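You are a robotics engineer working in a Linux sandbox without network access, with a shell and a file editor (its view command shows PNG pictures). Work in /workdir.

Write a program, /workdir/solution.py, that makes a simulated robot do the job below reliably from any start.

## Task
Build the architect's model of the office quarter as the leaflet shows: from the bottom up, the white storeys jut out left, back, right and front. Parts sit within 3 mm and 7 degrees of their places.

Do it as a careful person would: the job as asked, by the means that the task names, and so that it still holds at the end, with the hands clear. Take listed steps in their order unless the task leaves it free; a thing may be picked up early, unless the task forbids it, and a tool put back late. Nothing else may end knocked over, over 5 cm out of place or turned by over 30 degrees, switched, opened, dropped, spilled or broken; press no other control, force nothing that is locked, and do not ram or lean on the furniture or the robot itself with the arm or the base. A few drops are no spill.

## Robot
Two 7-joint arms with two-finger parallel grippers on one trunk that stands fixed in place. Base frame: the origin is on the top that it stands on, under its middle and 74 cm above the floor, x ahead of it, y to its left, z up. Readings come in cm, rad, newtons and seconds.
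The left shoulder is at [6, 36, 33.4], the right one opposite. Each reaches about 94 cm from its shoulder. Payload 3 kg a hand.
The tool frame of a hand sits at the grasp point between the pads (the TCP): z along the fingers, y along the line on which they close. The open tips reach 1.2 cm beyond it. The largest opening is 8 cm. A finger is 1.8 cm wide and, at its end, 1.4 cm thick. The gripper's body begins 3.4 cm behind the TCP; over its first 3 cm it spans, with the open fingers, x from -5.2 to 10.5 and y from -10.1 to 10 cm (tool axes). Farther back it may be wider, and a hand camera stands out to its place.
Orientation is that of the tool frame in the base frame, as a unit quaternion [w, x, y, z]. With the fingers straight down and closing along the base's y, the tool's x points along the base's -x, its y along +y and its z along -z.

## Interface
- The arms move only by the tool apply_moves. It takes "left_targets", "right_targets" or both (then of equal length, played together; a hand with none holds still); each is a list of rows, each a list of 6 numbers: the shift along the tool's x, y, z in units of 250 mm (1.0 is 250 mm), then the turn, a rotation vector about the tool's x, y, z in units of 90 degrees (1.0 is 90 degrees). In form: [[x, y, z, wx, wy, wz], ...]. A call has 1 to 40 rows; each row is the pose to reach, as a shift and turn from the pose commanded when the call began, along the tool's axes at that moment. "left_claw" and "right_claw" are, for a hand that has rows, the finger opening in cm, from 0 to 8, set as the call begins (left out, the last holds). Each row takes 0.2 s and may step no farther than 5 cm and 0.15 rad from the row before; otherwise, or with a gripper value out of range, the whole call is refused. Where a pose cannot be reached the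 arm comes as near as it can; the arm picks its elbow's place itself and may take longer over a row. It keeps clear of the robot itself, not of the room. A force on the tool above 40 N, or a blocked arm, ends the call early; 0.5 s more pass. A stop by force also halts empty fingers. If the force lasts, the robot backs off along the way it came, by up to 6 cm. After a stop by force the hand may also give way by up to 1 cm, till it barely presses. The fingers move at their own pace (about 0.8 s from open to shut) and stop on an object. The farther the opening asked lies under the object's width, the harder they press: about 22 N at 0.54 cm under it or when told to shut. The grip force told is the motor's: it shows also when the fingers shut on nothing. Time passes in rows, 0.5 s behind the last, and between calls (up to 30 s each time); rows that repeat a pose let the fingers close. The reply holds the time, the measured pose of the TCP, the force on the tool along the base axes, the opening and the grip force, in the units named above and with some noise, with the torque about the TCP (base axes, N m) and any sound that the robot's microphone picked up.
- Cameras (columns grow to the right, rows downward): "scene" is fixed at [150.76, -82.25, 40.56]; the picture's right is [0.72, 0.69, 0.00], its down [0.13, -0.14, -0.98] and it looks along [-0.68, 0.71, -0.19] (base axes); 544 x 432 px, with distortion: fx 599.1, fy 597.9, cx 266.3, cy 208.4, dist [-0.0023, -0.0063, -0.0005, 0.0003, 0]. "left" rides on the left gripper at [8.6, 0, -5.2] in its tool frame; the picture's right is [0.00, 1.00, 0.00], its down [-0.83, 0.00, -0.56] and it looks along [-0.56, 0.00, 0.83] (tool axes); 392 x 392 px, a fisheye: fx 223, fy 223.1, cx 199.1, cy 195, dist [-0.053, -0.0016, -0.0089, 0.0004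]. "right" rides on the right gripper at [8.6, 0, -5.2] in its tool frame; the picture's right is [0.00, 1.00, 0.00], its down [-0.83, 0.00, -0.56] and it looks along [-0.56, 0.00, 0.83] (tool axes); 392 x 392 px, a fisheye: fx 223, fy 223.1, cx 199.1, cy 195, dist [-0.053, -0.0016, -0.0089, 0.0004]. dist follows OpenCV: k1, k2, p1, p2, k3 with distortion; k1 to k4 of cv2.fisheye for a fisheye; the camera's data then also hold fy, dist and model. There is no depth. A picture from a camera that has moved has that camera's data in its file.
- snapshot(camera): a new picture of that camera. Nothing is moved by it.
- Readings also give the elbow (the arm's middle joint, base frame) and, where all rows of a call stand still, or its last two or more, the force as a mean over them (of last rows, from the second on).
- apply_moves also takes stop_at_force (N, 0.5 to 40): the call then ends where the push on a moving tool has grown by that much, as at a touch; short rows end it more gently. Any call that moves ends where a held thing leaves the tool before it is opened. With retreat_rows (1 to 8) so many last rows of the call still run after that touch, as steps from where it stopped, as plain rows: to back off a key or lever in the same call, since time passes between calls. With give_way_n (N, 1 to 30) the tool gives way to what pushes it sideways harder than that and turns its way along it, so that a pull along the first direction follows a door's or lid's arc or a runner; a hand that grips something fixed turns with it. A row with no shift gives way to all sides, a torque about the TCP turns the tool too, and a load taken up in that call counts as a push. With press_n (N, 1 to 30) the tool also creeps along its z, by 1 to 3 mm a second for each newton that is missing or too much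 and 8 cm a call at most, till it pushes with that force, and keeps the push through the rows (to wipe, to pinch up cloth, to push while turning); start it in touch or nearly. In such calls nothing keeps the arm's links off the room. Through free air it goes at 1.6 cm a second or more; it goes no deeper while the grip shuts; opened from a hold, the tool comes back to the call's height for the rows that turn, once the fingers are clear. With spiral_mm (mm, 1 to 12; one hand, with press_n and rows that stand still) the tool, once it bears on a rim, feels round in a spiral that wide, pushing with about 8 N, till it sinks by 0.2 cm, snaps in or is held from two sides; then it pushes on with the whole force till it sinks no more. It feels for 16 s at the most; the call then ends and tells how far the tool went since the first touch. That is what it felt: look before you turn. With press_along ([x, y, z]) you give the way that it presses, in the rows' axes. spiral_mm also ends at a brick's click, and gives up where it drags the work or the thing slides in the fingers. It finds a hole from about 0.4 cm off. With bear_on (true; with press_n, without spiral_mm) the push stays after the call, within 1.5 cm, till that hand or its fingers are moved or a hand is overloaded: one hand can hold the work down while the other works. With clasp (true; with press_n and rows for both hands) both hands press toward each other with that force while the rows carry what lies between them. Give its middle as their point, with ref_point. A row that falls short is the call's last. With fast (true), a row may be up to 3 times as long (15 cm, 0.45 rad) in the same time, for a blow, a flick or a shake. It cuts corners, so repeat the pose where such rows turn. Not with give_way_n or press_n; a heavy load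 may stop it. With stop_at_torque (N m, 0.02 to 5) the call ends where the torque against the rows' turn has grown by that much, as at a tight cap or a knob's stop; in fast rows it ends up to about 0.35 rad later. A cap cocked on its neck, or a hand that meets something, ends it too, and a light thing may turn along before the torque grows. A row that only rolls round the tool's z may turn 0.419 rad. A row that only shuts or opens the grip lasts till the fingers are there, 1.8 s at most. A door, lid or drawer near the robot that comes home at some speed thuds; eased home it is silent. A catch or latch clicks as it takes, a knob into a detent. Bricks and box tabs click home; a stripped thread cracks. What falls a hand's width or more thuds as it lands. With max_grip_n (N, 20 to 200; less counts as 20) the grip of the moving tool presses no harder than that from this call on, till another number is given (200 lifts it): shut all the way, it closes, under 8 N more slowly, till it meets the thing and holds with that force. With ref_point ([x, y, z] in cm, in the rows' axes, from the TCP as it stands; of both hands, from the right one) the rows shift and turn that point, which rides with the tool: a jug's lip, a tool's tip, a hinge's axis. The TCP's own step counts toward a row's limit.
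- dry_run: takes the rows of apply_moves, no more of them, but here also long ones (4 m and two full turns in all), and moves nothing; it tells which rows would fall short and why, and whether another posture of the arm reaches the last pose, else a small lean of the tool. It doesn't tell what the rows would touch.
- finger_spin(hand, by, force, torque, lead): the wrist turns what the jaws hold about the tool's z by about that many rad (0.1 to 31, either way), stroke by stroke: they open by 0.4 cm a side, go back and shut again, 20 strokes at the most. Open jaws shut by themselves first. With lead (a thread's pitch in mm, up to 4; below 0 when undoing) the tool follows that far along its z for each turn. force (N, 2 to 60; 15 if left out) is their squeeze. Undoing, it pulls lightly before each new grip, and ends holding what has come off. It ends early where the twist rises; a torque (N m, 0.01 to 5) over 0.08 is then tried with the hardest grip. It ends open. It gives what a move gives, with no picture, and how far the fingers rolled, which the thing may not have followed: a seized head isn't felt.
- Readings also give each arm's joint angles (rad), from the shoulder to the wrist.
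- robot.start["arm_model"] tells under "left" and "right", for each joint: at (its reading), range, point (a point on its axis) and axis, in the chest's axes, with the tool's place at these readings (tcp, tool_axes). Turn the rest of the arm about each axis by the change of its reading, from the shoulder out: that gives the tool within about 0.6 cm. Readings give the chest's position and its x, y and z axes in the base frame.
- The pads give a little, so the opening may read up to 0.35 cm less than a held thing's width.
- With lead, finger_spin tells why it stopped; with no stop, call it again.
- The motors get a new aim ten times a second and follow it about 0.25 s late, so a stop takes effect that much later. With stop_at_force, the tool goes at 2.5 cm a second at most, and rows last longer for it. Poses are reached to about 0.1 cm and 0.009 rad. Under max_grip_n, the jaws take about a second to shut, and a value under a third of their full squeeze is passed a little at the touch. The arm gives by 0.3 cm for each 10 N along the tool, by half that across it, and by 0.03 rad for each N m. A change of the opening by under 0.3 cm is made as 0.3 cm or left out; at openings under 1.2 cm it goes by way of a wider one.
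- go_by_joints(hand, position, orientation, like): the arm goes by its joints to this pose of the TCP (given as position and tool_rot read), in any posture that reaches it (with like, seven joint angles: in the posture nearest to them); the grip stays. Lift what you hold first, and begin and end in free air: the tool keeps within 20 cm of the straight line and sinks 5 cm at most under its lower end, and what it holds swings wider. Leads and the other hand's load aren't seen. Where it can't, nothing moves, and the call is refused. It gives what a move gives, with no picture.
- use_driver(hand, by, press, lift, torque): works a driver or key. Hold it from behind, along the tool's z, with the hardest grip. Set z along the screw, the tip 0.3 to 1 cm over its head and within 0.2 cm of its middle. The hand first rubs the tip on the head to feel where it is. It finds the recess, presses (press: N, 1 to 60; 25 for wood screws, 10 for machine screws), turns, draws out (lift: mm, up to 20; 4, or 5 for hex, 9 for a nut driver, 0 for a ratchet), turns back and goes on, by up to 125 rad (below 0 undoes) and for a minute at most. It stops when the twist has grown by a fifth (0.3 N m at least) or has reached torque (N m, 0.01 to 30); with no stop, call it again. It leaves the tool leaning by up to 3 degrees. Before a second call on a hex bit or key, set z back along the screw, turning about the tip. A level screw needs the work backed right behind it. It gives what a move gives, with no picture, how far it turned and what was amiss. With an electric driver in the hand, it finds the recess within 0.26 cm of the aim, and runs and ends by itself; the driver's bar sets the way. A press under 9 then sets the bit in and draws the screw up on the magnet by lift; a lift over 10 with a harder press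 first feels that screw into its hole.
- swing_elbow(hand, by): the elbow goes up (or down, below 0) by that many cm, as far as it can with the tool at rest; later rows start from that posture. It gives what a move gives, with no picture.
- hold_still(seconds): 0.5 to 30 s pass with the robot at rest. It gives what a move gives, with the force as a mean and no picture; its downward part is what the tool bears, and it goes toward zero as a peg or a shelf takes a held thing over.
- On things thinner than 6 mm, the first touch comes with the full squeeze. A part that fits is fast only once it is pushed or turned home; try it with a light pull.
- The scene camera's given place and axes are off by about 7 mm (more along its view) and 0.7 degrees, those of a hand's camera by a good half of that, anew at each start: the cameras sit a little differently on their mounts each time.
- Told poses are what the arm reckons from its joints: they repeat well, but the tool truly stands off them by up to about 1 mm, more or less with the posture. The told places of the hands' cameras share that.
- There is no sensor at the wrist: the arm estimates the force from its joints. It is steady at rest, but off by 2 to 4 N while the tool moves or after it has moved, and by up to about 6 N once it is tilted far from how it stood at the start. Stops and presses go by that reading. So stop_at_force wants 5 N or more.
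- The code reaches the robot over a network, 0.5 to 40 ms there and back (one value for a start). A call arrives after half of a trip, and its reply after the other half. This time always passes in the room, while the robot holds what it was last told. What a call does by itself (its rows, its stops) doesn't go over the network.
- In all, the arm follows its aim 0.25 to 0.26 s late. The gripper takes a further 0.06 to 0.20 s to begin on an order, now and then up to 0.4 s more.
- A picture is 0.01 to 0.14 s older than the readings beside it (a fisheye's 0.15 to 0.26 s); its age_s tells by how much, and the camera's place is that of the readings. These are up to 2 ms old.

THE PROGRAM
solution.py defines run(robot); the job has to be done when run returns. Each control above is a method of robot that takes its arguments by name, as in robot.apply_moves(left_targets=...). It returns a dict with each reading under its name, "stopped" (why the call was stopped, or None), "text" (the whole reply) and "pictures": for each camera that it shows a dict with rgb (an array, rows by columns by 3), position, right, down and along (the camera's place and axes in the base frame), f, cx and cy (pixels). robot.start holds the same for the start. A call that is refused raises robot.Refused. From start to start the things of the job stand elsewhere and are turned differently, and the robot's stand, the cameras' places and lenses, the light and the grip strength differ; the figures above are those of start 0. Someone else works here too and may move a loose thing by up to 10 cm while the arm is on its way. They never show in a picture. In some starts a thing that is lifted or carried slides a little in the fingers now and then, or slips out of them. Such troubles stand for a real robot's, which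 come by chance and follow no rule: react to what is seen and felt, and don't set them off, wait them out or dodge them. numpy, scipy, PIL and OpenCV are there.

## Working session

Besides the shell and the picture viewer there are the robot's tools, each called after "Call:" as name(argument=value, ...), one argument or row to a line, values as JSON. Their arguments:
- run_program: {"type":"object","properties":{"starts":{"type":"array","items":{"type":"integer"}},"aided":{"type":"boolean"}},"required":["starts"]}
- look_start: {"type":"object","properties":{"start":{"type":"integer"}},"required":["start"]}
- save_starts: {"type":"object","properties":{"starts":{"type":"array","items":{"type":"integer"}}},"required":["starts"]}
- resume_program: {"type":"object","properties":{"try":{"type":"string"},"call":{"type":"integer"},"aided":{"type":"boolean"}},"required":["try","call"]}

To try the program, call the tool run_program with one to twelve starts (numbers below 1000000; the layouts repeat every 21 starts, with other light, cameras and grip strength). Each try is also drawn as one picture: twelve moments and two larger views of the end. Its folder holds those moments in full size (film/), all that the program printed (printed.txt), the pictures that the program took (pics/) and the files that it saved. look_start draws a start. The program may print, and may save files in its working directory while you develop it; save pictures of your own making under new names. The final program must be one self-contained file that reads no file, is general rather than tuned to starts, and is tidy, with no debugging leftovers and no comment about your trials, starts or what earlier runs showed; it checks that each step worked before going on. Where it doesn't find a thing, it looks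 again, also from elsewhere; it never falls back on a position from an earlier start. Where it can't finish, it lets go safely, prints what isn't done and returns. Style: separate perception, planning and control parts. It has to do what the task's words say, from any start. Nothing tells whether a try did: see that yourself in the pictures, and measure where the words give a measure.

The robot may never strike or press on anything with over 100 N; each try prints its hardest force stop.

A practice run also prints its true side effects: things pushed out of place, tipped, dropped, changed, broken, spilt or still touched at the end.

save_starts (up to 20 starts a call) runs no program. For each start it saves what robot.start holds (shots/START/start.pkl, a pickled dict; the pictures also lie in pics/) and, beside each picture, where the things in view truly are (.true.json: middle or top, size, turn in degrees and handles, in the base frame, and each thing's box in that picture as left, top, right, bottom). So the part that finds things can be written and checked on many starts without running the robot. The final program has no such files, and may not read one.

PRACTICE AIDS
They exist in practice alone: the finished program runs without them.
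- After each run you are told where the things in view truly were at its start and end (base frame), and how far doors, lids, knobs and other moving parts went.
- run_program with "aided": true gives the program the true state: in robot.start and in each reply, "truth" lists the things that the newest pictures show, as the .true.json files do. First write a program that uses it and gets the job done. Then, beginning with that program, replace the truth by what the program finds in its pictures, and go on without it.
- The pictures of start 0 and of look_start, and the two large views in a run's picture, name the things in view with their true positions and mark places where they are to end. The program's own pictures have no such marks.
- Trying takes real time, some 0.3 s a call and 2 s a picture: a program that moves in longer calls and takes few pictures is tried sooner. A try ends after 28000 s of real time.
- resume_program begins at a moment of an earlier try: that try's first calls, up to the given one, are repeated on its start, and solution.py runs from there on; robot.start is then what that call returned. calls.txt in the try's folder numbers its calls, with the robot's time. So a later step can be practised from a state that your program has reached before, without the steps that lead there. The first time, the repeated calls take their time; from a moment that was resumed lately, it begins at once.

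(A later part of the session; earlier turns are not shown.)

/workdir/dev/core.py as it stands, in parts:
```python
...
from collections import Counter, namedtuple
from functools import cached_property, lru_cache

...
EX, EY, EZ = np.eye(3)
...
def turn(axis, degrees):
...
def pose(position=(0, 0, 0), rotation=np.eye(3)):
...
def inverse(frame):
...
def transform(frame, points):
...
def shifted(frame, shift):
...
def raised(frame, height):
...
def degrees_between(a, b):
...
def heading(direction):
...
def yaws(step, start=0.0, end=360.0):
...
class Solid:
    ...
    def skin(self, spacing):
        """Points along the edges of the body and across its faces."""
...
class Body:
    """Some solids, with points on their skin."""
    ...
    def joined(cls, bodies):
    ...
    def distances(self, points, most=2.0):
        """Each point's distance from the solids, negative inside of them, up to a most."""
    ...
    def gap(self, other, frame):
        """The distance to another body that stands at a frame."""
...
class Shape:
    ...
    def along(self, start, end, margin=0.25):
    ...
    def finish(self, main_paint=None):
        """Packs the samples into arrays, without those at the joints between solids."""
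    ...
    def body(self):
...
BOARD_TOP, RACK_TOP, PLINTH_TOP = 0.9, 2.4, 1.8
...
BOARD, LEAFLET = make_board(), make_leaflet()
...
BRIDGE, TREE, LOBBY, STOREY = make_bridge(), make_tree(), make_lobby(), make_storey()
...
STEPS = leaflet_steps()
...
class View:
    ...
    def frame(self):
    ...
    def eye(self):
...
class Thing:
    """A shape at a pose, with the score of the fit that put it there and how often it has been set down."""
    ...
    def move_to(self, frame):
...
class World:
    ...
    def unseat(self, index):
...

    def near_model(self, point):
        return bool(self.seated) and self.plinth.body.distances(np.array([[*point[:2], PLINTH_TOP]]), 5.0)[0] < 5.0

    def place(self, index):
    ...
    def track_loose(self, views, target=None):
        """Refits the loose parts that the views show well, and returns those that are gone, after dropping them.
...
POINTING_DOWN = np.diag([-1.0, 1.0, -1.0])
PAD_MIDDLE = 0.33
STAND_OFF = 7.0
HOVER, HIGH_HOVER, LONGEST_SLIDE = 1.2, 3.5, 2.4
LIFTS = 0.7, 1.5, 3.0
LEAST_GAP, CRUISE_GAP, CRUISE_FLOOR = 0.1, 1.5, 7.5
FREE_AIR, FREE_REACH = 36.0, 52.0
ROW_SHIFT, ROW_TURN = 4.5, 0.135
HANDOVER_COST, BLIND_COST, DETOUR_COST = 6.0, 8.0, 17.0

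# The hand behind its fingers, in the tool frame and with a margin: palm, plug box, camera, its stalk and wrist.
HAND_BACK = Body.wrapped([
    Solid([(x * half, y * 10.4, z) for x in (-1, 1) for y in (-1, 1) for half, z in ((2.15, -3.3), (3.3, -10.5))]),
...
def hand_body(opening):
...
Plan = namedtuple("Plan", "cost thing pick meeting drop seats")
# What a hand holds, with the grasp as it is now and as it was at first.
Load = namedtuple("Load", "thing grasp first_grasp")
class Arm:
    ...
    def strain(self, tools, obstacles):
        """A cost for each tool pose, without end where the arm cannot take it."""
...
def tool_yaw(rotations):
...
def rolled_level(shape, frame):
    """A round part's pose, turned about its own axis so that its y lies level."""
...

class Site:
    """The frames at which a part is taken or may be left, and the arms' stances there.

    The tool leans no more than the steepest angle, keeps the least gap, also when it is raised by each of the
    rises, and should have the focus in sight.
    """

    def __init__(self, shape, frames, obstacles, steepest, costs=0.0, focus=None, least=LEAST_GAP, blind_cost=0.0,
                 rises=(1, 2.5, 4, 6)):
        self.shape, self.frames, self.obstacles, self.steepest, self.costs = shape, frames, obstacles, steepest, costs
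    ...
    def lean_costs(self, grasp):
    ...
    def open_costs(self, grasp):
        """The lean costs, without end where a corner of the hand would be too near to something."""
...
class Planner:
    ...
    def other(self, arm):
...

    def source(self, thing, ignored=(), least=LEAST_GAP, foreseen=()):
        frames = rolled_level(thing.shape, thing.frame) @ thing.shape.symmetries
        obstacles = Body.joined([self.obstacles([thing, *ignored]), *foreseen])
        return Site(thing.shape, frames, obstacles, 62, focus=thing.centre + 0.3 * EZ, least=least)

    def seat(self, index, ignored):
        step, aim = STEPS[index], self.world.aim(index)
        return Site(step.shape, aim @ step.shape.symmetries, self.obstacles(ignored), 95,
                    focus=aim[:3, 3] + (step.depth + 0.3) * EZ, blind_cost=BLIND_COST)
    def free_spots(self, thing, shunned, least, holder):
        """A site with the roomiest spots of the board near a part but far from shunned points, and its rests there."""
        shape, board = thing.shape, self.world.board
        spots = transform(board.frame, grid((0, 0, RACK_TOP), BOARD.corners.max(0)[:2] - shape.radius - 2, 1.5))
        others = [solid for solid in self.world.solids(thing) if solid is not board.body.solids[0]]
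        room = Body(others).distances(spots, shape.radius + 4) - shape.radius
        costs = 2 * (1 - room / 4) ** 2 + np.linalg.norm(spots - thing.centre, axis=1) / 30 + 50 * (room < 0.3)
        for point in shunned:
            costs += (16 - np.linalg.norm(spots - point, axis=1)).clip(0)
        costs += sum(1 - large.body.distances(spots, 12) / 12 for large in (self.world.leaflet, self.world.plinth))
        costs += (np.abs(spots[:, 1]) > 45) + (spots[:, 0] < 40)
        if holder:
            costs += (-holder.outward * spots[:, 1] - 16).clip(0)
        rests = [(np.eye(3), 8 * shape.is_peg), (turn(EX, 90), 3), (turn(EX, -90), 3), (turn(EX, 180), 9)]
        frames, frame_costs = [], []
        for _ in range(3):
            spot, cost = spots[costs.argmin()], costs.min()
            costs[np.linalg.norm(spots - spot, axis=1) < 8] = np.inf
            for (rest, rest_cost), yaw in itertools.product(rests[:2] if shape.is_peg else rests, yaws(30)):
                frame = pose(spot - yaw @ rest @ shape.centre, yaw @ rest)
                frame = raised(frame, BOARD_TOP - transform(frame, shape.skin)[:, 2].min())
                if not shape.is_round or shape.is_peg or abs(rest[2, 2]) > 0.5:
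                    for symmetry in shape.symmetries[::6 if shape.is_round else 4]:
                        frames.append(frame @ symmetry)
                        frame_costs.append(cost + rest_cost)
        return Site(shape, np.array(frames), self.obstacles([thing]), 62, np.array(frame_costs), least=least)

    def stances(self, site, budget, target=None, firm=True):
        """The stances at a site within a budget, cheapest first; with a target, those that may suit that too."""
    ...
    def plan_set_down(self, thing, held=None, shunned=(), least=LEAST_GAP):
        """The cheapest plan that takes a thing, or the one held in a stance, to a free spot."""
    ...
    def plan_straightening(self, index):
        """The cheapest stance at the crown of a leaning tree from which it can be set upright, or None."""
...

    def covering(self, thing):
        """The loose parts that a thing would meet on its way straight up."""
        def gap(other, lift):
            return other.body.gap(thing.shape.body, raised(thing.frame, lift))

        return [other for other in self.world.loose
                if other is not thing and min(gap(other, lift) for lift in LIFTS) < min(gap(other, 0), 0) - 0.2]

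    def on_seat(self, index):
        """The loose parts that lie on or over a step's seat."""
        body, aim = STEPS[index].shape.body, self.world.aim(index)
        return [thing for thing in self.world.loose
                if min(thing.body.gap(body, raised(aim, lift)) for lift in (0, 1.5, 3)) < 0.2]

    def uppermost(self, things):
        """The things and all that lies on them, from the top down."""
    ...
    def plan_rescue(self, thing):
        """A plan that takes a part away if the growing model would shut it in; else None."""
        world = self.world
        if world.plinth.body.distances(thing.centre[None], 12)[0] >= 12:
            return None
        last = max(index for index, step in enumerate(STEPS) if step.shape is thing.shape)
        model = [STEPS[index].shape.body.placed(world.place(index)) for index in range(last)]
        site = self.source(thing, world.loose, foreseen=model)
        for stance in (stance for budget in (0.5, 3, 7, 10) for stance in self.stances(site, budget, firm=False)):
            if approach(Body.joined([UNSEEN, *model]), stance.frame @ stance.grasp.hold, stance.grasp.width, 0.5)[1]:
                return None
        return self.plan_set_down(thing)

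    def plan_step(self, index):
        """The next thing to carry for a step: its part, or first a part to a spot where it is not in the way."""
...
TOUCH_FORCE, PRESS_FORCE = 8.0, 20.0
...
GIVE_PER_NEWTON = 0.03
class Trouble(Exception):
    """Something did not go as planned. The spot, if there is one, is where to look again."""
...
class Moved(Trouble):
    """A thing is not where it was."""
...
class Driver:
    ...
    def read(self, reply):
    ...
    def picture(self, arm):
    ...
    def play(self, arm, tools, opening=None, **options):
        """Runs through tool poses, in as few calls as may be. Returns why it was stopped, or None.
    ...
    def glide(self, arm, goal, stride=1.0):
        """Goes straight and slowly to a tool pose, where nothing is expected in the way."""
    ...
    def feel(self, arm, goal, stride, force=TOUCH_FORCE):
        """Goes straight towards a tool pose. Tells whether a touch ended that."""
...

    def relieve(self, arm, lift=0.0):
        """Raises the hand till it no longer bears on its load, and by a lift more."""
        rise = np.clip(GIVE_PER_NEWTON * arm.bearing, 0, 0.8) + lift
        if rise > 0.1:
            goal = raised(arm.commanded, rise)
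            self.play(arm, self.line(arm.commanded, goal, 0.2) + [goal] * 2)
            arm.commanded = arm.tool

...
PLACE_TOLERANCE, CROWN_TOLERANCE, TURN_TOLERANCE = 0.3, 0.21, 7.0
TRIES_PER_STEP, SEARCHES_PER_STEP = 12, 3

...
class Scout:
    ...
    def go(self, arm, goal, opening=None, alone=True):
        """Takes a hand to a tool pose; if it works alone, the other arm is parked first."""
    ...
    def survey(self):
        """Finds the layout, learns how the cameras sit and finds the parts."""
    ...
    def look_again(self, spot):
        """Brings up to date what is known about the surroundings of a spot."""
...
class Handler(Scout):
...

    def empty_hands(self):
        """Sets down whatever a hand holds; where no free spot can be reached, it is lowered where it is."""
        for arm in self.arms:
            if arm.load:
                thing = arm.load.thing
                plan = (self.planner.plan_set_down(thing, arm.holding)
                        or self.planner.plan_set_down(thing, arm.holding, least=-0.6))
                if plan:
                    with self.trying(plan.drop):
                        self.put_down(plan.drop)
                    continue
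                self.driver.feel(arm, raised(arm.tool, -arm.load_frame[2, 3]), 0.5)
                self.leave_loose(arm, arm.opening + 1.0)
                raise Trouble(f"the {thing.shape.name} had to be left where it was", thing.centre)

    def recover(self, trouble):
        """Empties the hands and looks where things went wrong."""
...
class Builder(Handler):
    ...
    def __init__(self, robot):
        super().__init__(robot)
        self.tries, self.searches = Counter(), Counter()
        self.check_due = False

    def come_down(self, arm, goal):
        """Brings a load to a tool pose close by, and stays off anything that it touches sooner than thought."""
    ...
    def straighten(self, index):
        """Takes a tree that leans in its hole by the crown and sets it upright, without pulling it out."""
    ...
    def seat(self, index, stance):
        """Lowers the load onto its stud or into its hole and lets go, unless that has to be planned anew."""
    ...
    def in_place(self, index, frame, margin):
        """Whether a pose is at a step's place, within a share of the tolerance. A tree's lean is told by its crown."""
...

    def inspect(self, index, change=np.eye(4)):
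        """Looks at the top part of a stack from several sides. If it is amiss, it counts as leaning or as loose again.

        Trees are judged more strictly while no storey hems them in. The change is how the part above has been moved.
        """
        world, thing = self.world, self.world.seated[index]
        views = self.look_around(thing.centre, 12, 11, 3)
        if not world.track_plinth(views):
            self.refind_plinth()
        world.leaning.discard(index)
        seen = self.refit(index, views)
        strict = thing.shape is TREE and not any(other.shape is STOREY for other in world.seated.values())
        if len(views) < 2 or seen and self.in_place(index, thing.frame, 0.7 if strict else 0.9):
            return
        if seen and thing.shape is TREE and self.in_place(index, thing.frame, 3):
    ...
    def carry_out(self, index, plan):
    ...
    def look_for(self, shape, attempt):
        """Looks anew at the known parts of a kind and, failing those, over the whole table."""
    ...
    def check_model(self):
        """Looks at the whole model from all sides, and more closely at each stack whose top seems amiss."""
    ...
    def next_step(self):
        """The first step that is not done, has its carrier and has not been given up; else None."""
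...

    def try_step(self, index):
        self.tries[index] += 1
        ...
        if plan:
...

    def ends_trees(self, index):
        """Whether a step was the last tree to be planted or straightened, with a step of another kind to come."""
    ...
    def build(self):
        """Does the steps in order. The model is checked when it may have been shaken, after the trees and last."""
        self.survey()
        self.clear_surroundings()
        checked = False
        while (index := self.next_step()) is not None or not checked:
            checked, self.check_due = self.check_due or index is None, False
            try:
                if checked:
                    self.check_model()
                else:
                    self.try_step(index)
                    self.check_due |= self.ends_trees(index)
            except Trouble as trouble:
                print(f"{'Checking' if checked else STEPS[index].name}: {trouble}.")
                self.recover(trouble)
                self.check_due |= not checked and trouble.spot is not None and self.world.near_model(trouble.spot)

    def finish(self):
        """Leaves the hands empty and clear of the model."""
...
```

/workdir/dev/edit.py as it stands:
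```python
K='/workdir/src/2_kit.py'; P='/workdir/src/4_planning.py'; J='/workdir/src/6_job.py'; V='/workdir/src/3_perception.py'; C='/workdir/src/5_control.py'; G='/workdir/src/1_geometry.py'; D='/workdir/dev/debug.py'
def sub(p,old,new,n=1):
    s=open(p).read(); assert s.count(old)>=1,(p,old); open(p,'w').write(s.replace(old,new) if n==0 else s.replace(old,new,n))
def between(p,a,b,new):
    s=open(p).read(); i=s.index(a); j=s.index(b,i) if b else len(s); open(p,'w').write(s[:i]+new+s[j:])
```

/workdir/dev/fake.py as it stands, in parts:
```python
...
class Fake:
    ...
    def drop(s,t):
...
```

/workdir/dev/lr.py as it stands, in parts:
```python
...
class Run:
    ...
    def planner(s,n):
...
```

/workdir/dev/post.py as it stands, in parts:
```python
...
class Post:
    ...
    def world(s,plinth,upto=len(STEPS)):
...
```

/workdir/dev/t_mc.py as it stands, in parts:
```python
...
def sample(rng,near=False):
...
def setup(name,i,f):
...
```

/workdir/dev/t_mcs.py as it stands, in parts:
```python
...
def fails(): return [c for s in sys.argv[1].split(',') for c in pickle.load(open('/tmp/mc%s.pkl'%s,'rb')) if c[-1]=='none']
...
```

```bash
cd /workdir/dev; cat > /tmp/e1.py <<'E'
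import sys; sys.path.insert(0,'/workdir/dev')
from edit import *
sub(G,"from functools import cached_property, lru_cache","from functools import cached_property, lru_cache, partial")
sub(V,'''    def near_model(self, point):''','''    def burden(self, index):
        """How many seated parts rest on a step's part."""
        return sum(1 + self.burden(other) for other in self.seated if STEPS[other].carrier == index)

    @contextlib.contextmanager
    def without(self, steps):
        """Supposes for a while that some steps were not seated."""
        seated = self.seated
        self.seated = {index: thing for index, thing in seated.items() if index not in steps}
        try:
            yield
        finally:
            self.seated = seated

    def loose_at(self, shape, spot):
        """The loose part of a shape that lies at a spot, or None."""
        return next((thing for thing in self.loose
                     if thing.shape is shape and np.linalg.norm(thing.centre - spot) < 2.0), None)

    def near_model(self, point):''')
sub(P,"LIFTS = 0.7, 1.5, 3.0\n","LIFTS, WAY_UP = (0.7, 1.5, 3.0), np.arange(0.7, 14, 1.2)\n")
sub(P,"HANDOVER_COST, BLIND_COST, DETOUR_COST = 6.0, 8.0, 17.0","HANDOVER_COST, BLIND_COST, DETOUR_COST, TAKE_DOWN_COST = 6.0, 8.0, 17.0, 7.0")
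sub(P,'''    def source(self, thing, ignored=(), least=LEAST_GAP, foreseen=()):
        frames = rolled_level(thing.shape, thing.frame) @ thing.shape.symmetries
        obstacles = Body.joined([self.obstacles([thing, *ignored]), *foreseen])
        return Site(thing.shape, frames, obstacles, 62, focus=thing.centre + 0.3 * EZ, least=least)
''','''    def source(self, thing, ignored=(), least=LEAST_GAP, foreseen=()):
        """The site at which a loose part is taken. It has no stances if the model overhangs the part."""
        frames = rolled_level(thing.shape, thing.frame) @ thing.shape.symmetries
        obstacles = Body.joined([self.obstacles([thing, *ignored]), *foreseen])
        model = [*foreseen, *(other.body for other in self.world.seated.values())]
        cost = np.inf if any(meets(thing, body, WAY_UP) for body in model) else 0.0
        return Site(thing.shape, frames, obstacles, 62, cost, focus=thing.centre + 0.3 * EZ, least=least)
''')
between(P,'    def covering(self, thing):','    def on_seat(self, index):','''    def covering(self, thing):
        """The loose parts that lie on a thing."""
        return [other for other in self.world.loose if other is not thing and meets(thing, other.body, LIFTS)]

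''')
sub(P,'''class Site:
''','''def meets(thing, body, lifts):
    """Whether a thing runs into a body when it is raised by one of the lifts."""
    resting = min(body.gap(thing.shape.body, thing.frame), 0)
    return any(body.gap(thing.shape.body, raised(thing.frame, lift)) < resting - 0.2 for lift in lifts)


class Site:
''')
sub(P,'''        if world.plinth.body.distances(thing.centre[None], 12)[0] >= 12:
            return None''','''        if world.plinth.body.distances(thing.centre[None], 12)[0] >= 12 or self.covering(thing):
            return None''')
s=open(P).read()
s=s.rstrip('\n')+'''

    def hindrances(self, make_plan, steps):
        """Few of the seated steps, the last first, that make a plan much dearer than it would be without them."""
        def cost(removed):
            with self.world.without(removed):
                plan = make_plan()
            return plan.cost if plan else np.inf

        removed = set(steps)
        if not removed or cost([]) <= (bearable := cost(removed) + TAKE_DOWN_COST):
            return []
        for index in sorted(removed, key=lambda index: (-self.world.burden(index), not STEPS[index].shape.is_peg)):
            if STEPS[index].carrier not in removed and cost(removed - {index}) <= bearable:
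                removed.remove(index)
        return sorted(removed, reverse=True)

    def shutting_in(self, thing):
        """The seated steps that keep the hands from a loose part."""
        return self.hindrances(partial(self.plan_set_down, thing, shunned=[thing.centre]), self.world.seated)

    def hemming_in(self, index):
        """The later steps that keep the hands from a step's seat, or from the tree that leans there."""
        def stance():
            if index in self.world.seated:
                return self.plan_straightening(index)
            site = self.seat(index, self.world.loose)
            return next((stance for budget in (2, 7, 12) for stance in self.stances(site, budget)), None)

        return self.hindrances(stance, [other for other in self.world.seated if other > index])


'''
open(P,'w').write(s)

sub(J,'''        self.check_due = False

    def come_down''','''        self.check_due, self.vetted = False, set()

    @contextlib.contextmanager
    def mending(self, task):
        """Reports a trouble and recovers from it. One near the model calls for a check of that."""
        try:
            yield
        except Trouble as trouble:
            print(f"{task}: {trouble}.")
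            self.recover(trouble)
            self.check_due |= trouble.spot is not None and self.world.near_model(trouble.spot)

    def come_down''')
sub(J,'''    def inspect(self, index, change=np.eye(4)):
        """Looks at the top part of a stack from several sides. If it is amiss, it counts as leaning or as loose again.

        Trees are judged more strictly while no storey hems them in. The change is how the part above has been moved.
        """''','''    def may_stay(self, index):
        """Whether a seated part that was measured from near by sits well enough. Trees in the open must do better."""
        thing = self.world.seated[index]
        if thing.shape is not TREE:
            return self.in_place(index, thing.frame, 0.9)
        if not any(other.shape is STOREY for other in self.world.seated.values()):
            return self.in_place(index, thing.frame, 0.7)
        return self.in_place(index, thing.frame, 0.9) or (self.in_place(index, thing.frame, 1.2)
                                                          and bool(self.planner.hemming_in(index)))

    def inspect(self, index, change=np.eye(4)):
        """Looks at the top part of a stack from several sides. If it is amiss, it counts as leaning or as loose again.

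        The change is how the part above has been moved.
        """''')
sub(J,'''        strict = thing.shape is TREE and not any(other.shape is STOREY for other in world.seated.values())
        if len(views) < 2 or seen and self.in_place(index, thing.frame, 0.7 if strict else 0.9):
''','''        if len(views) < 2 or seen and self.may_stay(index):
''')
between(J,'    def try_step(self, index):','    def ends_trees(self, index):','''    def take_down(self, steps, shunned):
        """Moves the parts of seated steps to free spots, far from shunned points."""
        for index in steps:
            if index in self.world.seated:
                print(f"{STEPS[index].name}: it is in the way and comes off for a while.")
                thing = self.world.unseat(index)
                self.world.loose.append(thing)
                self.move_away(thing, shunned)

    def move_away(self, thing, shunned):
        """Moves a loose part to a free spot, after taking down as much of the model as shuts it in."""
        shape, spot, shunned = thing.shape, thing.centre, [*shunned, thing.centre]
        for _ in range(TRIES_PER_MOVE):
            hindrances = self.planner.shutting_in(thing)
            if hindrances:
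                self.take_down(hindrances, shunned)
            elif plan := self.planner.plan_set_down(thing, shunned=shunned):
                with self.mending(f"Moving the {shape.name}"):
                    self.carry_out(None, plan)
            thing = self.world.loose_at(shape, spot)
            if thing is None:
                return
        raise Trouble(f"the {shape.name} could not be moved away")

    def dig_out(self, index):
        """Frees a step's part, or one that lies in its way, from the model round it. False if none is shut in."""
        own = [thing for thing in self.world.loose if thing.shape is STEPS[index].shape]
        for thing in self.planner.uppermost(self.planner.on_seat(index) + own):
            hindrances = self.planner.shutting_in(thing)
            if hindrances:
                self.take_down(hindrances, [thing.centre])
                if thing := self.world.loose_at(thing.shape, thing.centre):
                    self.move_away(thing, [])
                return True
        return False

    def try_step(self, index):
        self.tries[index] += 1
        self.take_down(self.planner.hemming_in(index), [self.world.place(index)[:3, 3]])
        if index in self.world.leaning:
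            self.straighten(index)
            return
        plan = self.planner.plan_step(index)
        stuck = self.tries[index] == TRIES_PER_STEP // 2 if plan else self.searches[index] > 0
        if stuck and self.dig_out(index):
            return
        if plan:
            self.carry_out(index, plan)
            return
        self.searches[index] += 1
        if self.searches[index] <= SEARCHES_PER_STEP:
            self.look_for(STEPS[index].shape, self.searches[index] - 1)

    def clear_surroundings(self):
        """Moves newly found parts away that could not be taken once the model stands next to them."""
        for thing in list(self.world.loose):
            if thing in self.world.loose and thing not in self.vetted:
                self.vetted.add(thing)
                with self.mending(f"Moving the {thing.shape.name}"):
                    if plan := self.planner.plan_rescue(thing):
                        self.carry_out(None, plan)

''')
between(J,'        self.survey()\n        self.clear_surroundings()','    def finish(self):','''        self.survey()
        checked = False
        while (index := self.next_step()) is not None or not checked:
            checked = self.check_due or index is None
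            if checked:
                with self.mending("Checking"):
                    self.check_model()
                self.check_due = False
                continue
            self.clear_surroundings()
            with self.mending(STEPS[index].name):
                self.try_step(index)
                self.check_due |= self.ends_trees(index)

''')
sub(J,"TRIES_PER_STEP, SEARCHES_PER_STEP = 12, 3","TRIES_PER_STEP, SEARCHES_PER_STEP, TRIES_PER_MOVE = 12, 3, 4")
E
python /tmp/e1.py && cd /workdir && cat src/[1-6]_*.py > dev/core.py && python -m pyflakes dev/core.py 2>&1 | head; awk 'length>120{print FILENAME": "FNR}' src/*.py
cd dev; cat > t_mcd.py <<'E'
from t_mcs import *
def free(W,P,t,depth=0):
    h=P.shutting_in(t); out=[]
    for i in h:
        if i in W.seated:
            x=W.unseat(i); W.loose.append(x); out+=free(W,P,x,depth+1)+[STEPS[i].name]
    p=P.plan_set_down(t,shunned=[t.centre])
    if p is None: return out+['FAIL '+t.shape.name]
    t.move_to(p.drop.frame); return out+(['cost %.1f'%p.cost] if not depth else [])
for n,(name,i,f,rn,u,res) in list(enumerate(fails()))[int(sys.argv[2])::2]:
    W,t,P=setup(name,i,f); W.loose=[x for x in W.loose if x is t or x.shape is not t.shape]
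    t0=time.time(); print(n,STEPS[i].name,rn,free(W,P,t),'%.0fs'%(time.time()-t0),flush=True)
E
export OMP_NUM_THREADS=1 OPENBLAS_NUM_THREADS=1; (timeout 560 python t_mcd.py 1,2 0 > /tmp/d0.txt 2>&1 &); timeout 560 python t_mcd.py 1,2 1 > /tmp/d1.txt 2>&1; sleep 10; sort -n /tmp/d[01].txt
```

```text
python3.13: No module named pyflakes
0 tree 4 lying ['solar roof', 'upper wing floor', 'lower wing floor', 'cost 13.0'] 39s
1 tree 1 lying ['FAIL tree'] 3s
2 tower top side ['roof garden', 'storey jutting front', 'storey jutting right', 'storey jutting back', 'storey jutting left', 'cost 8.6'] 51s
3 tower top up ['tree 4', 'tree 3', 'tree 2', 'solar roof', 'footbridge', 'cost 6.8'] 53s
4 spire lying ['tower top', 'roof garden', 'storey jutting front', 'tree 3', 'tree 2', 'cost 10.5'] 41s
5 storey jutting right up ['FAIL storey'] 1s
6 tree 1 lying ['footbridge', 'solar roof', 'upper wing floor', 'cost 17.3'] 30s
7 storey jutting back up ['solar roof', 'upper wing floor', 'cost 2.9'] 34s
9 spire lying ['tower top', 'roof garden', 'storey jutting front', 'storey jutting right', 'footbridge', 'solar roof', 'cost 10.6'] 53s
11 solar roof down ['FAIL solar roof'] 1s
13 spire lying ['tree 4', 'cost 8.9'] 16s
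15 tree 4 lying ['FAIL tree'] 4s
```

```bash
cd /workdir/dev; pkill -f t_mcd.py; cat /tmp/d0.txt | tail -5; cat > /tmp/e2.py <<'E'
import sys; sys.path.insert(0,'/workdir/dev')
from edit import *
sub(P,"PAD_MIDDLE = 0.33\n","PAD_MIDDLE, FINGERTIP, DRAG_OPENING, DRAG_SINK = 0.33, 1.22, 1.2, 0.8\n")
sub(P,'''# What a hand holds, with''','''# A part's slide by a shift, under the fingertips of an arm that touches it at a tool pose.
Drag = namedtuple("Drag", "cost thing arm tool shift")
# What a hand holds, with''')
sub(P,'''class Site:
''','''def sweep(frame, shift):
    """Frames on the way from a frame along a shift."""
    return [shifted(frame, share * shift) for share in np.linspace(0, 1, 2 + int(np.linalg.norm(shift)))]


def touching_tools(thing):
    """Tool poses at which the fingertips rest on the top of a part."""
    top = np.r_[transform(thing.frame, thing.shape.anchor)[:2], thing.body.skin[:, 2].max()]
    rotations = [yaw @ POINTING_DOWN @ turn(EY, pitch) for yaw in yaws(15) for pitch in (0, -20, 20, -40, 40)]
    return np.array([pose(top - rotation @ (-0.9 * np.sign(rotation[2, 0].round(3)), 0, FINGERTIP), rotation)
                     for rotation in rotations])


class Site:
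''')
sub(P,'''    def hindrances(self, make_plan, steps):''','''    def taking_cost(self, thing, shift):
        """The cost of taking a part if it lay further by a shift, without end unless that is easy."""
        site = self.source(Thing(thing.shape, shifted(thing.frame, shift)), [thing])
        return next((stance.cost for budget in (1, 4) for stance in self.stances(site, budget)), np.inf)

    def slides(self, thing, obstacles):
        """The shifts, shortest first, by which a part may slide without meeting anything or leaving the board."""
        board, body, lifted = self.world.board.frame, thing.shape.body, raised(thing.frame, 0.3)

        def overhang(shift):
            return (np.abs(transform(inverse(board), thing.centre + shift)) - BOARD.corners.max(0))[:2].max()

        least = min(obstacles.gap(body, lifted), LEAST_GAP) - 0.05
        for length, yaw in itertools.product((3, 5, 8, 12, 16), yaws(15, heading(board[:3, 0]), 720)[:24]):
            shift = length * yaw[:, 0]
            if overhang(shift) < max(overhang(0) + 0.5, -1.5) \\
                    and all(obstacles.gap(body, frame) >= least for frame in sweep(lifted, shift)):
                yield shift

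    def plan_drag(self, thing):
        """The cheapest slide that makes a part easy to take, or None. On the plinth it would drag that along."""
        if thing.body.skin[:, 2].min() > BOARD_TOP + PLINTH_TOP / 2 or self.covering(thing):
            return None
        obstacles, hand, tools = self.obstacles([thing]), hand_body(DRAG_OPENING), touching_tools(thing)
        leans = degrees_between(tools[:, :3, 2], -EZ)

        def clear(tool, shift):
            return all(obstacles.gap(hand, frame) > 0.2 for frame in sweep(raised(tool, -DRAG_SINK), shift))

        free = np.array([clear(tool, STAND_OFF * EZ) for tool in tools])
        plans, worst = [], self.taking_cost(thing, 0) - 1
        for shift in self.slides(thing, obstacles) if free.any() else ():
            cost = np.linalg.norm(shift) / 3
            if cost > min((plan.cost for plan in plans), default=worst) - 2:
                break
            cost += self.taking_cost(thing, shift)
            for arm in self.arms if cost < worst else ():
                ends = np.r_[tools, [shifted(tool, shift) for tool in tools]]
                costs = np.where(free, arm.strain(ends, obstacles).reshape(2, -1).max(0) + leans / 20, np.inf)
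                drags = (Drag(cost + costs[index], thing, arm, tools[index], shift)
                         for index in np.argsort(costs)[:np.isfinite(costs).sum()]
                         if clear(tools[index], shift) and clear(shifted(tools[index], shift), STAND_OFF * EZ))
                plans += itertools.islice(drags, 1)
        return min(plans, key=lambda plan: plan.cost, default=None)

    def hindrances(self, make_plan, steps):''')
sub(C,'''    def relieve(self, arm, lift=0.0):''','''    def wipe(self, arm, shift):
        """Moves the fingertips level by a shift while they bear on what they touch, unless that sticks."""
        start = raised(arm.commanded, -GIVE_PER_NEWTON * max(TOUCH_FORCE - arm.bearing, 0))
        self.play(arm, [start] * 3)
        self.feel(arm, shifted(start, shift), 0.5, PRESS_FORCE)

    def relieve(self, arm, lift=0.0):''')
sub(J,'''    def empty_hands(self):''','''    def drag(self, plan):
        """Slides a part under the fingertips, and looks where it has come to lie."""
        thing, arm, before = plan.thing, plan.arm, plan.thing.centre
        self.go(arm, raised(plan.tool, STAND_OFF), DRAG_OPENING)
        if self.world.track_loose([self.driver.picture(arm)], thing):
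            raise Moved(f"the {thing.shape.name} is not where it was", before)
        tool = shifted(plan.tool, thing.centre - before)
        self.driver.glide(arm, raised(tool, 1.0))
        if self.driver.feel(arm, raised(tool, -DRAG_SINK), 0.2):
            self.driver.wipe(arm, plan.shift)
        self.driver.relieve(arm, 0.3)
        self.driver.glide(arm, raised(arm.commanded, STAND_OFF))
        self.world.loose.remove(thing)
        self.look_again(thing.centre + plan.shift / 2)

    def empty_hands(self):''')
sub(J,'''        """Frees a step's part, or one that lies in its way, from the model round it. False if none is shut in."""
        own = [thing for thing in self.world.loose if thing.shape is STEPS[index].shape]
        for thing in self.planner.uppermost(self.planner.on_seat(index) + own):
            hindrances = self.planner.shutting_in(thing)
            if hindrances:
''','''        """Frees a step's part, or one that lies in its way, by a slide or else from the model round it.

        Tells whether there was a way to.
        """
        own = [thing for thing in self.world.loose if thing.shape is STEPS[index].shape]
        for thing in self.planner.uppermost(self.planner.on_seat(index) + own):
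            if self.tries[index] <= TRIES_PER_STEP // 2 and (drag := self.planner.plan_drag(thing)):
                print(f"{STEPS[index].name}: no hand gets at the {thing.shape.name}, so it is slid aside.")
                self.drag(drag)
                return True
            if hindrances := self.planner.shutting_in(thing):
''')
E
python /tmp/e2.py && cd /workdir && cat src/[1-6]_*.py > dev/core.py; awk 'length>120{print FILENAME": "FNR}' src/*.py
cd dev; cat > t_mcg.py <<'E'
from t_mcs import *
for n,(name,i,f,rn,u,res) in list(enumerate(fails()))[int(sys.argv[2])::2]:
    W,t,P=setup(name,i,f); W.loose=[x for x in W.loose if x is t or x.shape is not t.shape]
    t0=time.time(); d=P.plan_drag(t); out=None
    if d:
        dt=time.time()-t0; t.move_to(shifted(t.frame,d.shift)); p=P.plan_step(i)
        out='cost %.1f %s shift %s lean %.0f yaw %.0f (%.0fs) then'%(d.cost,d.arm.side,d.shift.round(1),degrees_between(d.tool[:3,2],-EZ),tool_yaw(d.tool[:3,:3]),dt),p and (round(p.cost,1),p.seats)
    print(n,STEPS[i].name,rn,out,'%.0fs'%(time.time()-t0),flush=True)
E
export OMP_NUM_THREADS=1 OPENBLAS_NUM_THREADS=1; timeout 500 python t_mcg.py 1,2 0 > /tmp/d0.txt 2>&1 & timeout 500 python t_mcg.py 1,2 1 > /tmp/d1.txt 2>&1; wait; sort -n /tmp/d[01].txt
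```

```text
6 tree 1 lying ['footbridge', 'solar roof', 'upper wing floor', 'cost 17.3'] 30s
8 roof garden up ['storey jutting front', 'storey jutting right', 'storey jutting back', 'cost 2.5'] 36s
10 tree 1 lying ['FAIL tree'] 3s
12 storey jutting back up ['storey jutting left', 'cost 2.9'] 29s
14 roof garden side ['storey jutting front', 'storey jutting right', 'cost 8.3'] 50s
0 tree 4 lying ('cost 5.2 left shift [ 0.1 12.   0. ] lean 0 yaw -0 (1s) then', (np.float64(8.9), True)) 2s
1 tree 1 lying None 1s
2 tower top side None 2s
3 tower top up None 0s
4 spire lying None 0s
5 storey jutting right up ('cost 3.3 right shift [-3.  0.  0.] lean 0 yaw 45 (2s) then', (np.float64(2.6), True)) 2s
6 tree 1 lying None 1s
7 storey jutting back up ('cost 3.6 left shift [2.5 4.3 0. ] lean 0 yaw -15 (11s) then', (np.float64(2.3), True)) 11s
8 roof garden up None 0s
9 spire lying None 0s
10 tree 1 lying ('cost 6.2 left shift [-3.1 11.6  0. ] lean 20 yaw 15 (1s) then', (np.float64(5.1), False)) 4s
11 solar roof down ('cost 5.1 left shift [2.1 2.1 0. ] lean 20 yaw 45 (11s) then', (np.float64(12.7), False)) 16s
12 storey jutting back up ('cost 2.6 left shift [-1.5 -2.6  0. ] lean 0 yaw -60 (4s) then', (np.float64(1.8), True)) 4s
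13 spire lying None 0s
14 roof garden side None 0s
15 tree 4 lying None 2s
16 spire lying None 0s
```

```bash
cd /workdir/dev; cat > /tmp/q.py <<'E'
import sys; sys.path.insert(0,'/workdir/dev'); sys.argv=['','1,2']
from t_mcs import *
F=fails()
for n in (1,6,15):
    name,i,f,rn,u,res=F[n]
    W,t,P=setup(name,i,f); W.loose=[x for x in W.loose if x is t or x.shape is not t.shape]
    ob=P.obstacles([t]); tools=touching_tools(t); hand=hand_body(DRAG_OPENING)
    print(n,t.centre,'low',t.body.skin[:,2].min(),'top',t.body.skin[:,2].max(),'free',sum(all(ob.gap(hand,fr)>.2 for fr in sweep(raised(x,-DRAG_SINK),7*EZ)) for x in tools))
    for s in P.slides(t,ob):
        site=P.source(Thing(t.shape,shifted(t.frame,s)),[t])
        print('  ',s.round(1),round(P.taking_cost(t,s),1),[round(x.cost,1) for x in P.stances(site,9,firm=False)[:1]])
E
python /tmp/q.py
```

```text
1 [61.052 10.726  1.842] low 0.9000000000000004 top 3.3433860903115007 free 10
   [-0. -3.  0.] inf [np.float64(7.8)]
   [ 0.8 -2.9  0. ] inf [np.float64(8.6)]
   [ 1.5 -2.6  0. ] inf [np.float64(7.1)]
   [ 2.1 -2.1  0. ] inf [np.float64(5.8)]
   [2.1 2.1 0. ] inf [np.float64(5.8)]
   [1.5 2.6 0. ] inf [np.float64(5.6)]
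   [0.8 2.9 0. ] inf [np.float64(5.9)]
   [-0. -5.  0.] inf []
   [ 1.3 -4.8  0. ] inf []
   [1.3 4.8 0. ] inf [np.float64(6.2)]
   [2.1 7.7 0. ] inf [np.float64(6.1)]
6 [61.786  6.864  1.842] low 0.9 top 3.3433860903115016 free 26
   [0. 3. 0.] inf [np.float64(5.5)]
   [-0.8  2.9  0. ] inf [np.float64(5.8)]
   [-0.8 -2.9  0. ] inf [np.float64(5.9)]
   [0.8 2.9 0. ] inf [np.float64(6.3)]
   [0. 5. 0.] inf [np.float64(5.7)]
   [0. 8. 0.] inf [np.float64(6.1)]
   [ 0.1 12.   0. ] inf [np.float64(5.0)]
   [ 0.1 16.   0. ] inf [np.float64(4.9)]
15 [62.481 10.223  1.842] low 0.9 top 3.3433860903115002 free 42
   [-0.  3.  0.] inf [np.float64(4.9)]
   [-0.8  2.9  0. ] inf [np.float64(4.9)]
   [-1.5  2.6  0. ] inf [np.float64(5.1)]
   [-2.1  2.1  0. ] inf [np.float64(5.7)]
   [-2.1 -2.1  0. ] inf [np.float64(5.7)]
   [-1.5 -2.6  0. ] inf [np.float64(5.1)]
   [-0.8 -2.9  0. ] inf [np.float64(5.0)]
   [ 0. -3.  0.] inf [np.float64(5.0)]
   [ 0.8 -2.9  0. ] inf [np.float64(5.5)]
   [0.8 2.9 0. ] inf [np.float64(5.6)]
   [-0.  5.  0.] inf [np.float64(4.9)]
   [-1.3  4.8  0. ] inf [np.float64(5.1)]
   [-2.5  4.3  0. ] inf [np.float64(6.9)]
   [-2.5 -4.3  0. ] inf [np.float64(7.0)]
   [-1.3 -4.8  0. ] inf [np.float64(5.1)]
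   [ 0. -5.  0.] inf [np.float64(5.0)]
   [-0.  8.  0.] inf [np.float64(4.9)]
   [-2.1  7.7  0. ] inf [np.float64(5.6)]
   [-2.1 -7.7  0. ] inf [np.float64(5.0)]
   [ 0. -8.  0.] inf [np.float64(5.0)]
   [-0. 12.  0.] inf [np.float64(5.1)]
   [  0. -12.   0.] inf []
   [-0. 16.  0.] inf [np.float64(4.2)]
```

```bash
cd /workdir/dev; cat > /tmp/q.py <<'E'
import sys; sys.path.insert(0,'/workdir/dev'); sys.argv=['','1,2']
from t_mcs import *
F=fails()
for n in (0,1,6,10,15):
    name,i,f,rn,u,res=F[n]
    W,t,P=setup(name,i,f); W.loose=[x for x in W.loose if x is t or x.shape is not t.shape]
    for rem in ([],list(W.seated)):
      with W.without(rem):
        site=P.source(t); S=P.stances(site,12,firm=False); target=P.free_spots(t,[],LEAST_GAP,None)
        print(n,len(rem),len(S))
        for s in S[:5]:
            tool=s.frame@s.grasp.hold
            print('    %.1f'%s.cost,s.arm.side,'w',s.grasp.width,'hold',s.grasp.hold[:3,3],'along',s.grasp.hold[:3,2],'closing',s.grasp.hold[:3,1],'lean %.0f'%degrees_between(tool[:3,2],-EZ),'drop %.1f'%target.stance(s.arm,s.grasp).cost, 'lean c %.1f open %.1f'%(target.lean_costs(s.grasp).min(),target.open_costs(s.grasp).min()))
E
python /tmp/q.py
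```

```text
0 0 22
    6.0 left w 2.85 hold [-0.465 -1.198  4.203] along [ 0.5    0.75  -0.433] closing [-0.    -0.5   -0.866] lean 14 drop inf lean c 6.5 open inf
    6.5 left w 2.85 hold [-0.241 -1.278  4.249] along [ 0.259  0.837 -0.483] closing [-0.    -0.5   -0.866] lean 17 drop inf lean c 5.6 open inf
    6.7 left w 2.85 hold [-0.137 -0.943  4.056] along [ 0.259  0.837 -0.483] closing [0.    0.5   0.866] lean 28 drop inf lean c 5.6 open inf
    6.9 left w 2.85 hold [-0.137 -0.943  4.056] along [ 0.259  0.837 -0.483] closing [-0.    -0.5   -0.866] lean 28 drop inf lean c 5.6 open inf
    7.0 left w 2.85 hold [-0.241 -1.278  4.249] along [ 0.259  0.837 -0.483] closing [0.    0.5   0.866] lean 28 drop inf lean c 5.6 open inf
0 9 60
    5.0 left w 2.85 hold [-0.375 -0.825  3.987] along [ 0.707  0.612 -0.354] closing [0.    0.5   0.866] lean 5 drop inf lean c 6.9 open inf
    5.1 left w 2.85 hold [-0.265 -0.897  4.029] along [ 0.5    0.75  -0.433] closing [0.    0.5   0.866] lean 9 drop inf lean c 6.5 open inf
    5.2 left w 2.85 hold [-0.658 -1.07   4.129] along [ 0.707  0.612 -0.354] closing [0.    0.5   0.866] lean 5 drop 7.5 lean c 6.9 open 6.9
    5.3 left w 2.85 hold [-0.375 -0.825  3.987] along [ 0.707  0.612 -0.354] closing [-0.    -0.5   -0.866] lean 5 drop inf lean c 6.9 open inf
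    5.4 left w 2.85 hold [-0.465 -1.197  4.203] along [ 0.5    0.75  -0.433] closing [0.    0.5   0.866] lean 9 drop inf lean c 6.5 open inf
1 0 18
    6.2 left w 2.85 hold [-0.465 -1.198  4.203] along [ 0.5    0.75  -0.433] closing [-0.    -0.5   -0.866] lean 19 drop inf lean c 6.6 open inf
    6.3 left w 2.85 hold [-0.465 -1.197  4.203] along [ 0.5    0.75  -0.433] closing [0.    0.5   0.866] lean 19 drop inf lean c 6.6 open inf
    6.3 right w 2.85 hold [-0.465 -1.198  4.203] along [ 0.5    0.75  -0.433] closing [-0.    -0.5   -0.866] lean 19 drop inf lean c 6.6 open inf
    6.6 right w 2.85 hold [-0.465 -1.197  4.203] along [ 0.5    0.75  -0.433] closing [0.    0.5   0.866] lean 19 drop inf lean c 6.6 open inf
    6.8 left w 2.85 hold [-0.241 -1.278  4.249] along [ 0.259  0.837 -0.483] closing [-0.    -0.5   -0.866] lean 20 drop inf lean c 5.7 open inf
1 6 32
    5.9 left w 2.85 hold [-0.241 -1.278  4.249] along [ 0.259  0.837 -0.483] closing [-0.    -0.5   -0.866] lean 12 drop inf lean c 5.7 open inf
    6.0 left w 2.85 hold [-0.241 -1.278  4.249] along [ 0.259  0.837 -0.483] closing [0.    0.5   0.866] lean 12 drop inf lean c 5.7 open inf
    6.1 right w 2.85 hold [-0.241 -1.278  4.249] along [ 0.259  0.837 -0.483] closing [-0.    -0.5   -0.866] lean 12 drop inf lean c 5.7 open inf
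    6.1 left w 2.85 hold [-0.658 -1.07   4.129] along [ 0.707  0.612 -0.354] closing [-0.    -0.5   -0.866] lean 18 drop inf lean c 7.0 open inf
    6.2 left w 2.85 hold [-0.465 -1.198  4.203] along [ 0.5    0.75  -0.433] closing [-0.    -0.5   -0.866] lean 19 drop inf lean c 6.6 open inf
6 0 46
    5.4 left w 2.85 hold [-0.137 -0.943  4.056] along [ 0.259  0.837 -0.483] closing [0.    0.5   0.866] lean 12 drop inf lean c 5.9 open inf
    5.6 right w 2.85 hold [-0.137 -0.943  4.056] along [ 0.259  0.837 -0.483] closing [0.    0.5   0.866] lean 12 drop inf lean c 5.9 open inf
    5.6 left w 2.85 hold [-0.241 -1.278  4.249] along [ 0.259  0.837 -0.483] closing [0.    0.5   0.866] lean 12 drop inf lean c 5.9 open inf
    5.6 left w 2.85 hold [-0.137 -0.943  4.056] along [ 0.259  0.837 -0.483] closing [-0.    -0.5   -0.866] lean 12 drop inf lean c 5.9 open inf
    5.7 right w 2.85 hold [-0.137 -0.943  4.056] along [ 0.259  0.837 -0.483] closing [-0.    -0.5   -0.866] lean 12 drop inf lean c 5.9 open inf
6 6 84
    5.1 left w 2.85 hold [-0.265 -0.897  4.029] along [ 0.5    0.75  -0.433] closing [0.    0.5   0.866] lean 9 drop inf lean c 6.7 open inf
    5.3 left w 2.85 hold [-0.137 -0.943  4.056] along [ 0.259  0.837 -0.483] closing [0.    0.5   0.866] lean 12 drop inf lean c 5.9 open inf
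    5.3 right w 2.85 hold [-0.265 -0.897  4.029] along [ 0.5    0.75  -0.433] closing [0.    0.5   0.866] lean 9 drop inf lean c 6.7 open inf
    5.3 left w 2.85 hold [-0.    -0.959  4.065] along [ 0.     0.866 -0.5  ] closing [0.    0.5   0.866] lean 13 drop inf lean c 5.5 open inf
    5.4 left w 2.85 hold [-0.265 -0.898  4.029] along [ 0.5    0.75  -0.433] closing [-0.    -0.5   -0.866] lean 9 drop inf lean c 6.7 open inf
10 0 41
    6.2 left w 2.85 hold [-0.    -1.305  4.265] along [ 0.     0.866 -0.5  ] closing [0.    0.5   0.866] lean 19 drop inf lean c 5.3 open inf
    6.3 left w 2.85 hold [-0.265 -0.897  4.029] along [ 0.5    0.75  -0.433] closing [0.    0.5   0.866] lean 19 drop inf lean c 6.5 open inf
    6.3 left w 2.85 hold [-0.241 -1.278  4.249] along [ 0.259  0.837 -0.483] closing [0.    0.5   0.866] lean 20 drop inf lean c 5.6 open inf
    6.4 right w 2.85 hold [-0.    -1.305  4.265] along [ 0.     0.866 -0.5  ] closing [0.    0.5   0.866] lean 19 drop inf lean c 5.3 open inf
    6.6 right w 2.85 hold [-0.241 -1.278  4.249] along [ 0.259  0.837 -0.483] closing [0.    0.5   0.866] lean 20 drop inf lean c 5.6 open inf
10 6 72
    5.4 left w 2.85 hold [ 0.    -0.959  4.065] along [-0.     0.866 -0.5  ] closing [-0.    -0.5   -0.866] lean 13 drop inf lean c 5.3 open inf
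    5.4 left w 2.85 hold [ 0.465 -1.197  4.203] along [-0.5    0.75  -0.433] closing [-0.    -0.5   -0.866] lean 9 drop inf lean c 6.5 open inf
    5.4 left w 2.85 hold [-0.137 -0.943  4.056] along [ 0.259  0.837 -0.483] closing [-0.    -0.5   -0.866] lean 12 drop inf lean c 5.6 open inf
    5.6 left w 2.85 hold [ 0.241 -1.278  4.249] along [-0.259  0.837 -0.483] closing [-0.    -0.5   -0.866] lean 12 drop inf lean c 5.6 open inf
    5.6 left w 2.85 hold [-0.241 -1.278  4.249] along [ 0.259  0.837 -0.483] closing [-0.    -0.5   -0.866] lean 12 drop inf lean c 5.6 open inf
15 0 62
    5.0 left w 2.85 hold [-0.375 -0.825  3.987] along [ 0.707  0.612 -0.354] closing [-0.    -0.5   -0.866] lean 5 drop inf lean c 7.2 open inf
    5.0 left w 2.85 hold [-0.459 -0.729  3.933] along [ 0.866  0.433 -0.25 ] closing [-0.    -0.5   -0.866] lean 4 drop inf lean c 5.6 open inf
    5.1 left w 2.85 hold [-0.375 -0.825  3.987] along [ 0.707  0.612 -0.354] closing [0.    0.5   0.866] lean 5 drop inf lean c 7.2 open inf
    5.1 left w 2.85 hold [-0.265 -0.898  4.029] along [ 0.5    0.75  -0.433] closing [-0.    -0.5   -0.866] lean 9 drop inf lean c 6.8 open inf
    5.1 right w 2.85 hold [-0.375 -0.825  3.987] along [ 0.707  0.612 -0.354] closing [-0.    -0.5   -0.866] lean 5 drop inf lean c 7.2 open inf
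15 9 78
    5.0 left w 2.85 hold [-0.375 -0.825  3.987] along [ 0.707  0.612 -0.354] closing [-0.    -0.5   -0.866] lean 5 drop inf lean c 7.2 open inf
    5.0 left w 2.85 hold [-0.459 -0.729  3.933] along [ 0.866  0.433 -0.25 ] closing [-0.    -0.5   -0.866] lean 4 drop inf lean c 5.6 open inf
    5.1 left w 2.85 hold [-0.375 -0.825  3.987] along [ 0.707  0.612 -0.354] closing [0.    0.5   0.866] lean 5 drop inf lean c 7.2 open inf
    5.1 left w 2.85 hold [-0.265 -0.898  4.029] along [ 0.5    0.75  -0.433] closing [-0.    -0.5   -0.866] lean 9 drop inf lean c 6.8 open inf
    5.1 right w 2.85 hold [-0.375 -0.825  3.987] along [ 0.707  0.612 -0.354] closing [-0.    -0.5   -0.866] lean 5 drop inf lean c 7.2 open inf
```

```bash
cd /workdir/dev; cat > /tmp/e3.py <<'E'
import sys; sys.path.insert(0,'/workdir/dev')
from edit import *
sub(P,'''        rests = [(np.eye(3), 8 * shape.is_peg), (turn(EX, 90), 3), (turn(EX, -90), 3), (turn(EX, 180), 9)]
''','''        rests = [(turn(EX, tilt), cost) for tilt, cost in (PEG_RESTS if shape.is_peg else BLOCK_RESTS)]
''')
sub(P,"itertools.product(rests[:2] if shape.is_peg else rests, yaws(30))","itertools.product(rests, yaws(30))")
sub(P,'''
# The hand behind its fingers''','''
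# The tilts at which a part may be set down, each with its cost.
BLOCK_RESTS, PEG_RESTS = ((0, 0), (90, 3), (-90, 3), (180, 9)), ((0, 8), (90, 3), (73, 3.5))

# The hand behind its fingers''')
E
python /tmp/e3.py && cd /workdir && cat src/[1-6]_*.py > dev/core.py; cd dev
cat > t_mc2.py <<'E'
"""t_mc2.py SEED N: drops near the model, followed through all remedies."""
from t_mc import *
def free(W,P,t,shun=()):
    out=[]
    for i in P.shutting_in(t):
        if i in W.seated:
            x=W.unseat(i); W.loose.append(x); out+=free(W,P,x,[*shun,t.centre])+[str(i)]
    p=P.plan_set_down(t,shunned=[*shun,t.centre])
    if p is None: return out+['FAIL '+t.shape.name]
    t.move_to(p.drop.frame); t.moves+=1; return out
def solve(name,i,f):
    W,t,P=setup(name,i,f); W.loose=[x for x in W.loose if x is t or x.shape is not t.shape]; out=[]
    for _ in range(5):
        p=P.plan_step(i)
        if p and p.seats: return out+['seat %.0f'%p.cost]
        if p: p.thing.move_to(p.drop.frame); p.thing.moves+=1; out.append('move' if p.thing is t else 'other'); continue
        d=P.plan_drag(t)
        if d: t.move_to(shifted(t.frame,d.shift)); out.append('DRAG %.0f'%np.linalg.norm(d.shift)); continue
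        r=free(W,P,t); return out+['DOWN',r]
    return out+['FAIL loop']
if __name__=='__main__':
    rng=np.random.default_rng(int(sys.argv[1])); out=[]
    for n in range(int(sys.argv[2])):
        name,i,f,rn,u=sample(rng,True); t0=time.time(); r=solve(name,i,f)
        print(n,name[-7:],i,STEPS[i].name,rn,transform(f,STEPS[i].shape.centre).round(1),'|',*r,'%.0fs'%(time.time()-t0),flush=True)
        out.append((name,i,f,rn,u,'none' if 'FAIL' in str(r) else 'ok')); pickle.dump(out,open('/tmp/mc%s.pkl'%sys.argv[1],'wb'))
E
export OMP_NUM_THREADS=1 OPENBLAS_NUM_THREADS=1; timeout 560 python t_mc2.py 3 300 > /tmp/mc3.txt 2>&1 & timeout 560 python t_mc2.py 4 300 > /tmp/mc4.txt 2>&1; wait; wc -l /tmp/mc[34].txt; grep -h "DRAG\|DOWN\|FAIL\|Error" /tmp/mc[34].txt | sort -k3,3n
```

```text
  22 /tmp/mc3.txt
  18 /tmp/mc4.txt
  40 total
10 _start0 0 lower wing floor side [50.  23.9  4.9] | move move move move move FAIL loop 55s
8 _start0 2 solar roof side [49.4 29.3  3.1] | move move move move move FAIL loop 172s
3 start10 6 tree 1 lying [52.3 21.2  1.8] | move move move move move FAIL loop 15s
1 _start1 11 storey jutting left side [48.1 -1.8  3.4] | move move move move move FAIL loop 60s
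7 _start1 11 storey jutting left side [46.9 -1.8  3.4] | move move move move move FAIL loop 64s
11 _start1 13 storey jutting right side [40.9 -3.6  3.4] | move move move move move FAIL loop 72s
16 _start1 13 storey jutting right side [45.9 -3.2  3.4] | move move move move move FAIL loop 68s
2 start10 13 storey jutting right side [34.1 16.   2.5] | DOWN ['FAIL storey'] 11s
15 _start1 14 storey jutting front side [49.3 14.3  5.2] | move move move move move FAIL loop 73s
3 _start0 14 storey jutting front side [53.8 -3.4  3.4] | move move move move move FAIL loop 71s
16 _start1 15 roof garden side [ 45.8 -11.8   3.4] | move move move move move FAIL loop 149s
0 start10 16 tower top up [33.1 -2.8  1.2] | DRAG 3 seat 3 23s
1 _start0 17 spire lying [52.1  3.5  3.6] | DOWN ['16', '15', '14', '8', '7'] 41s
9 _start0 17 spire lying [52.9 -1.   1.8] | DRAG 5 seat 16 11s
```

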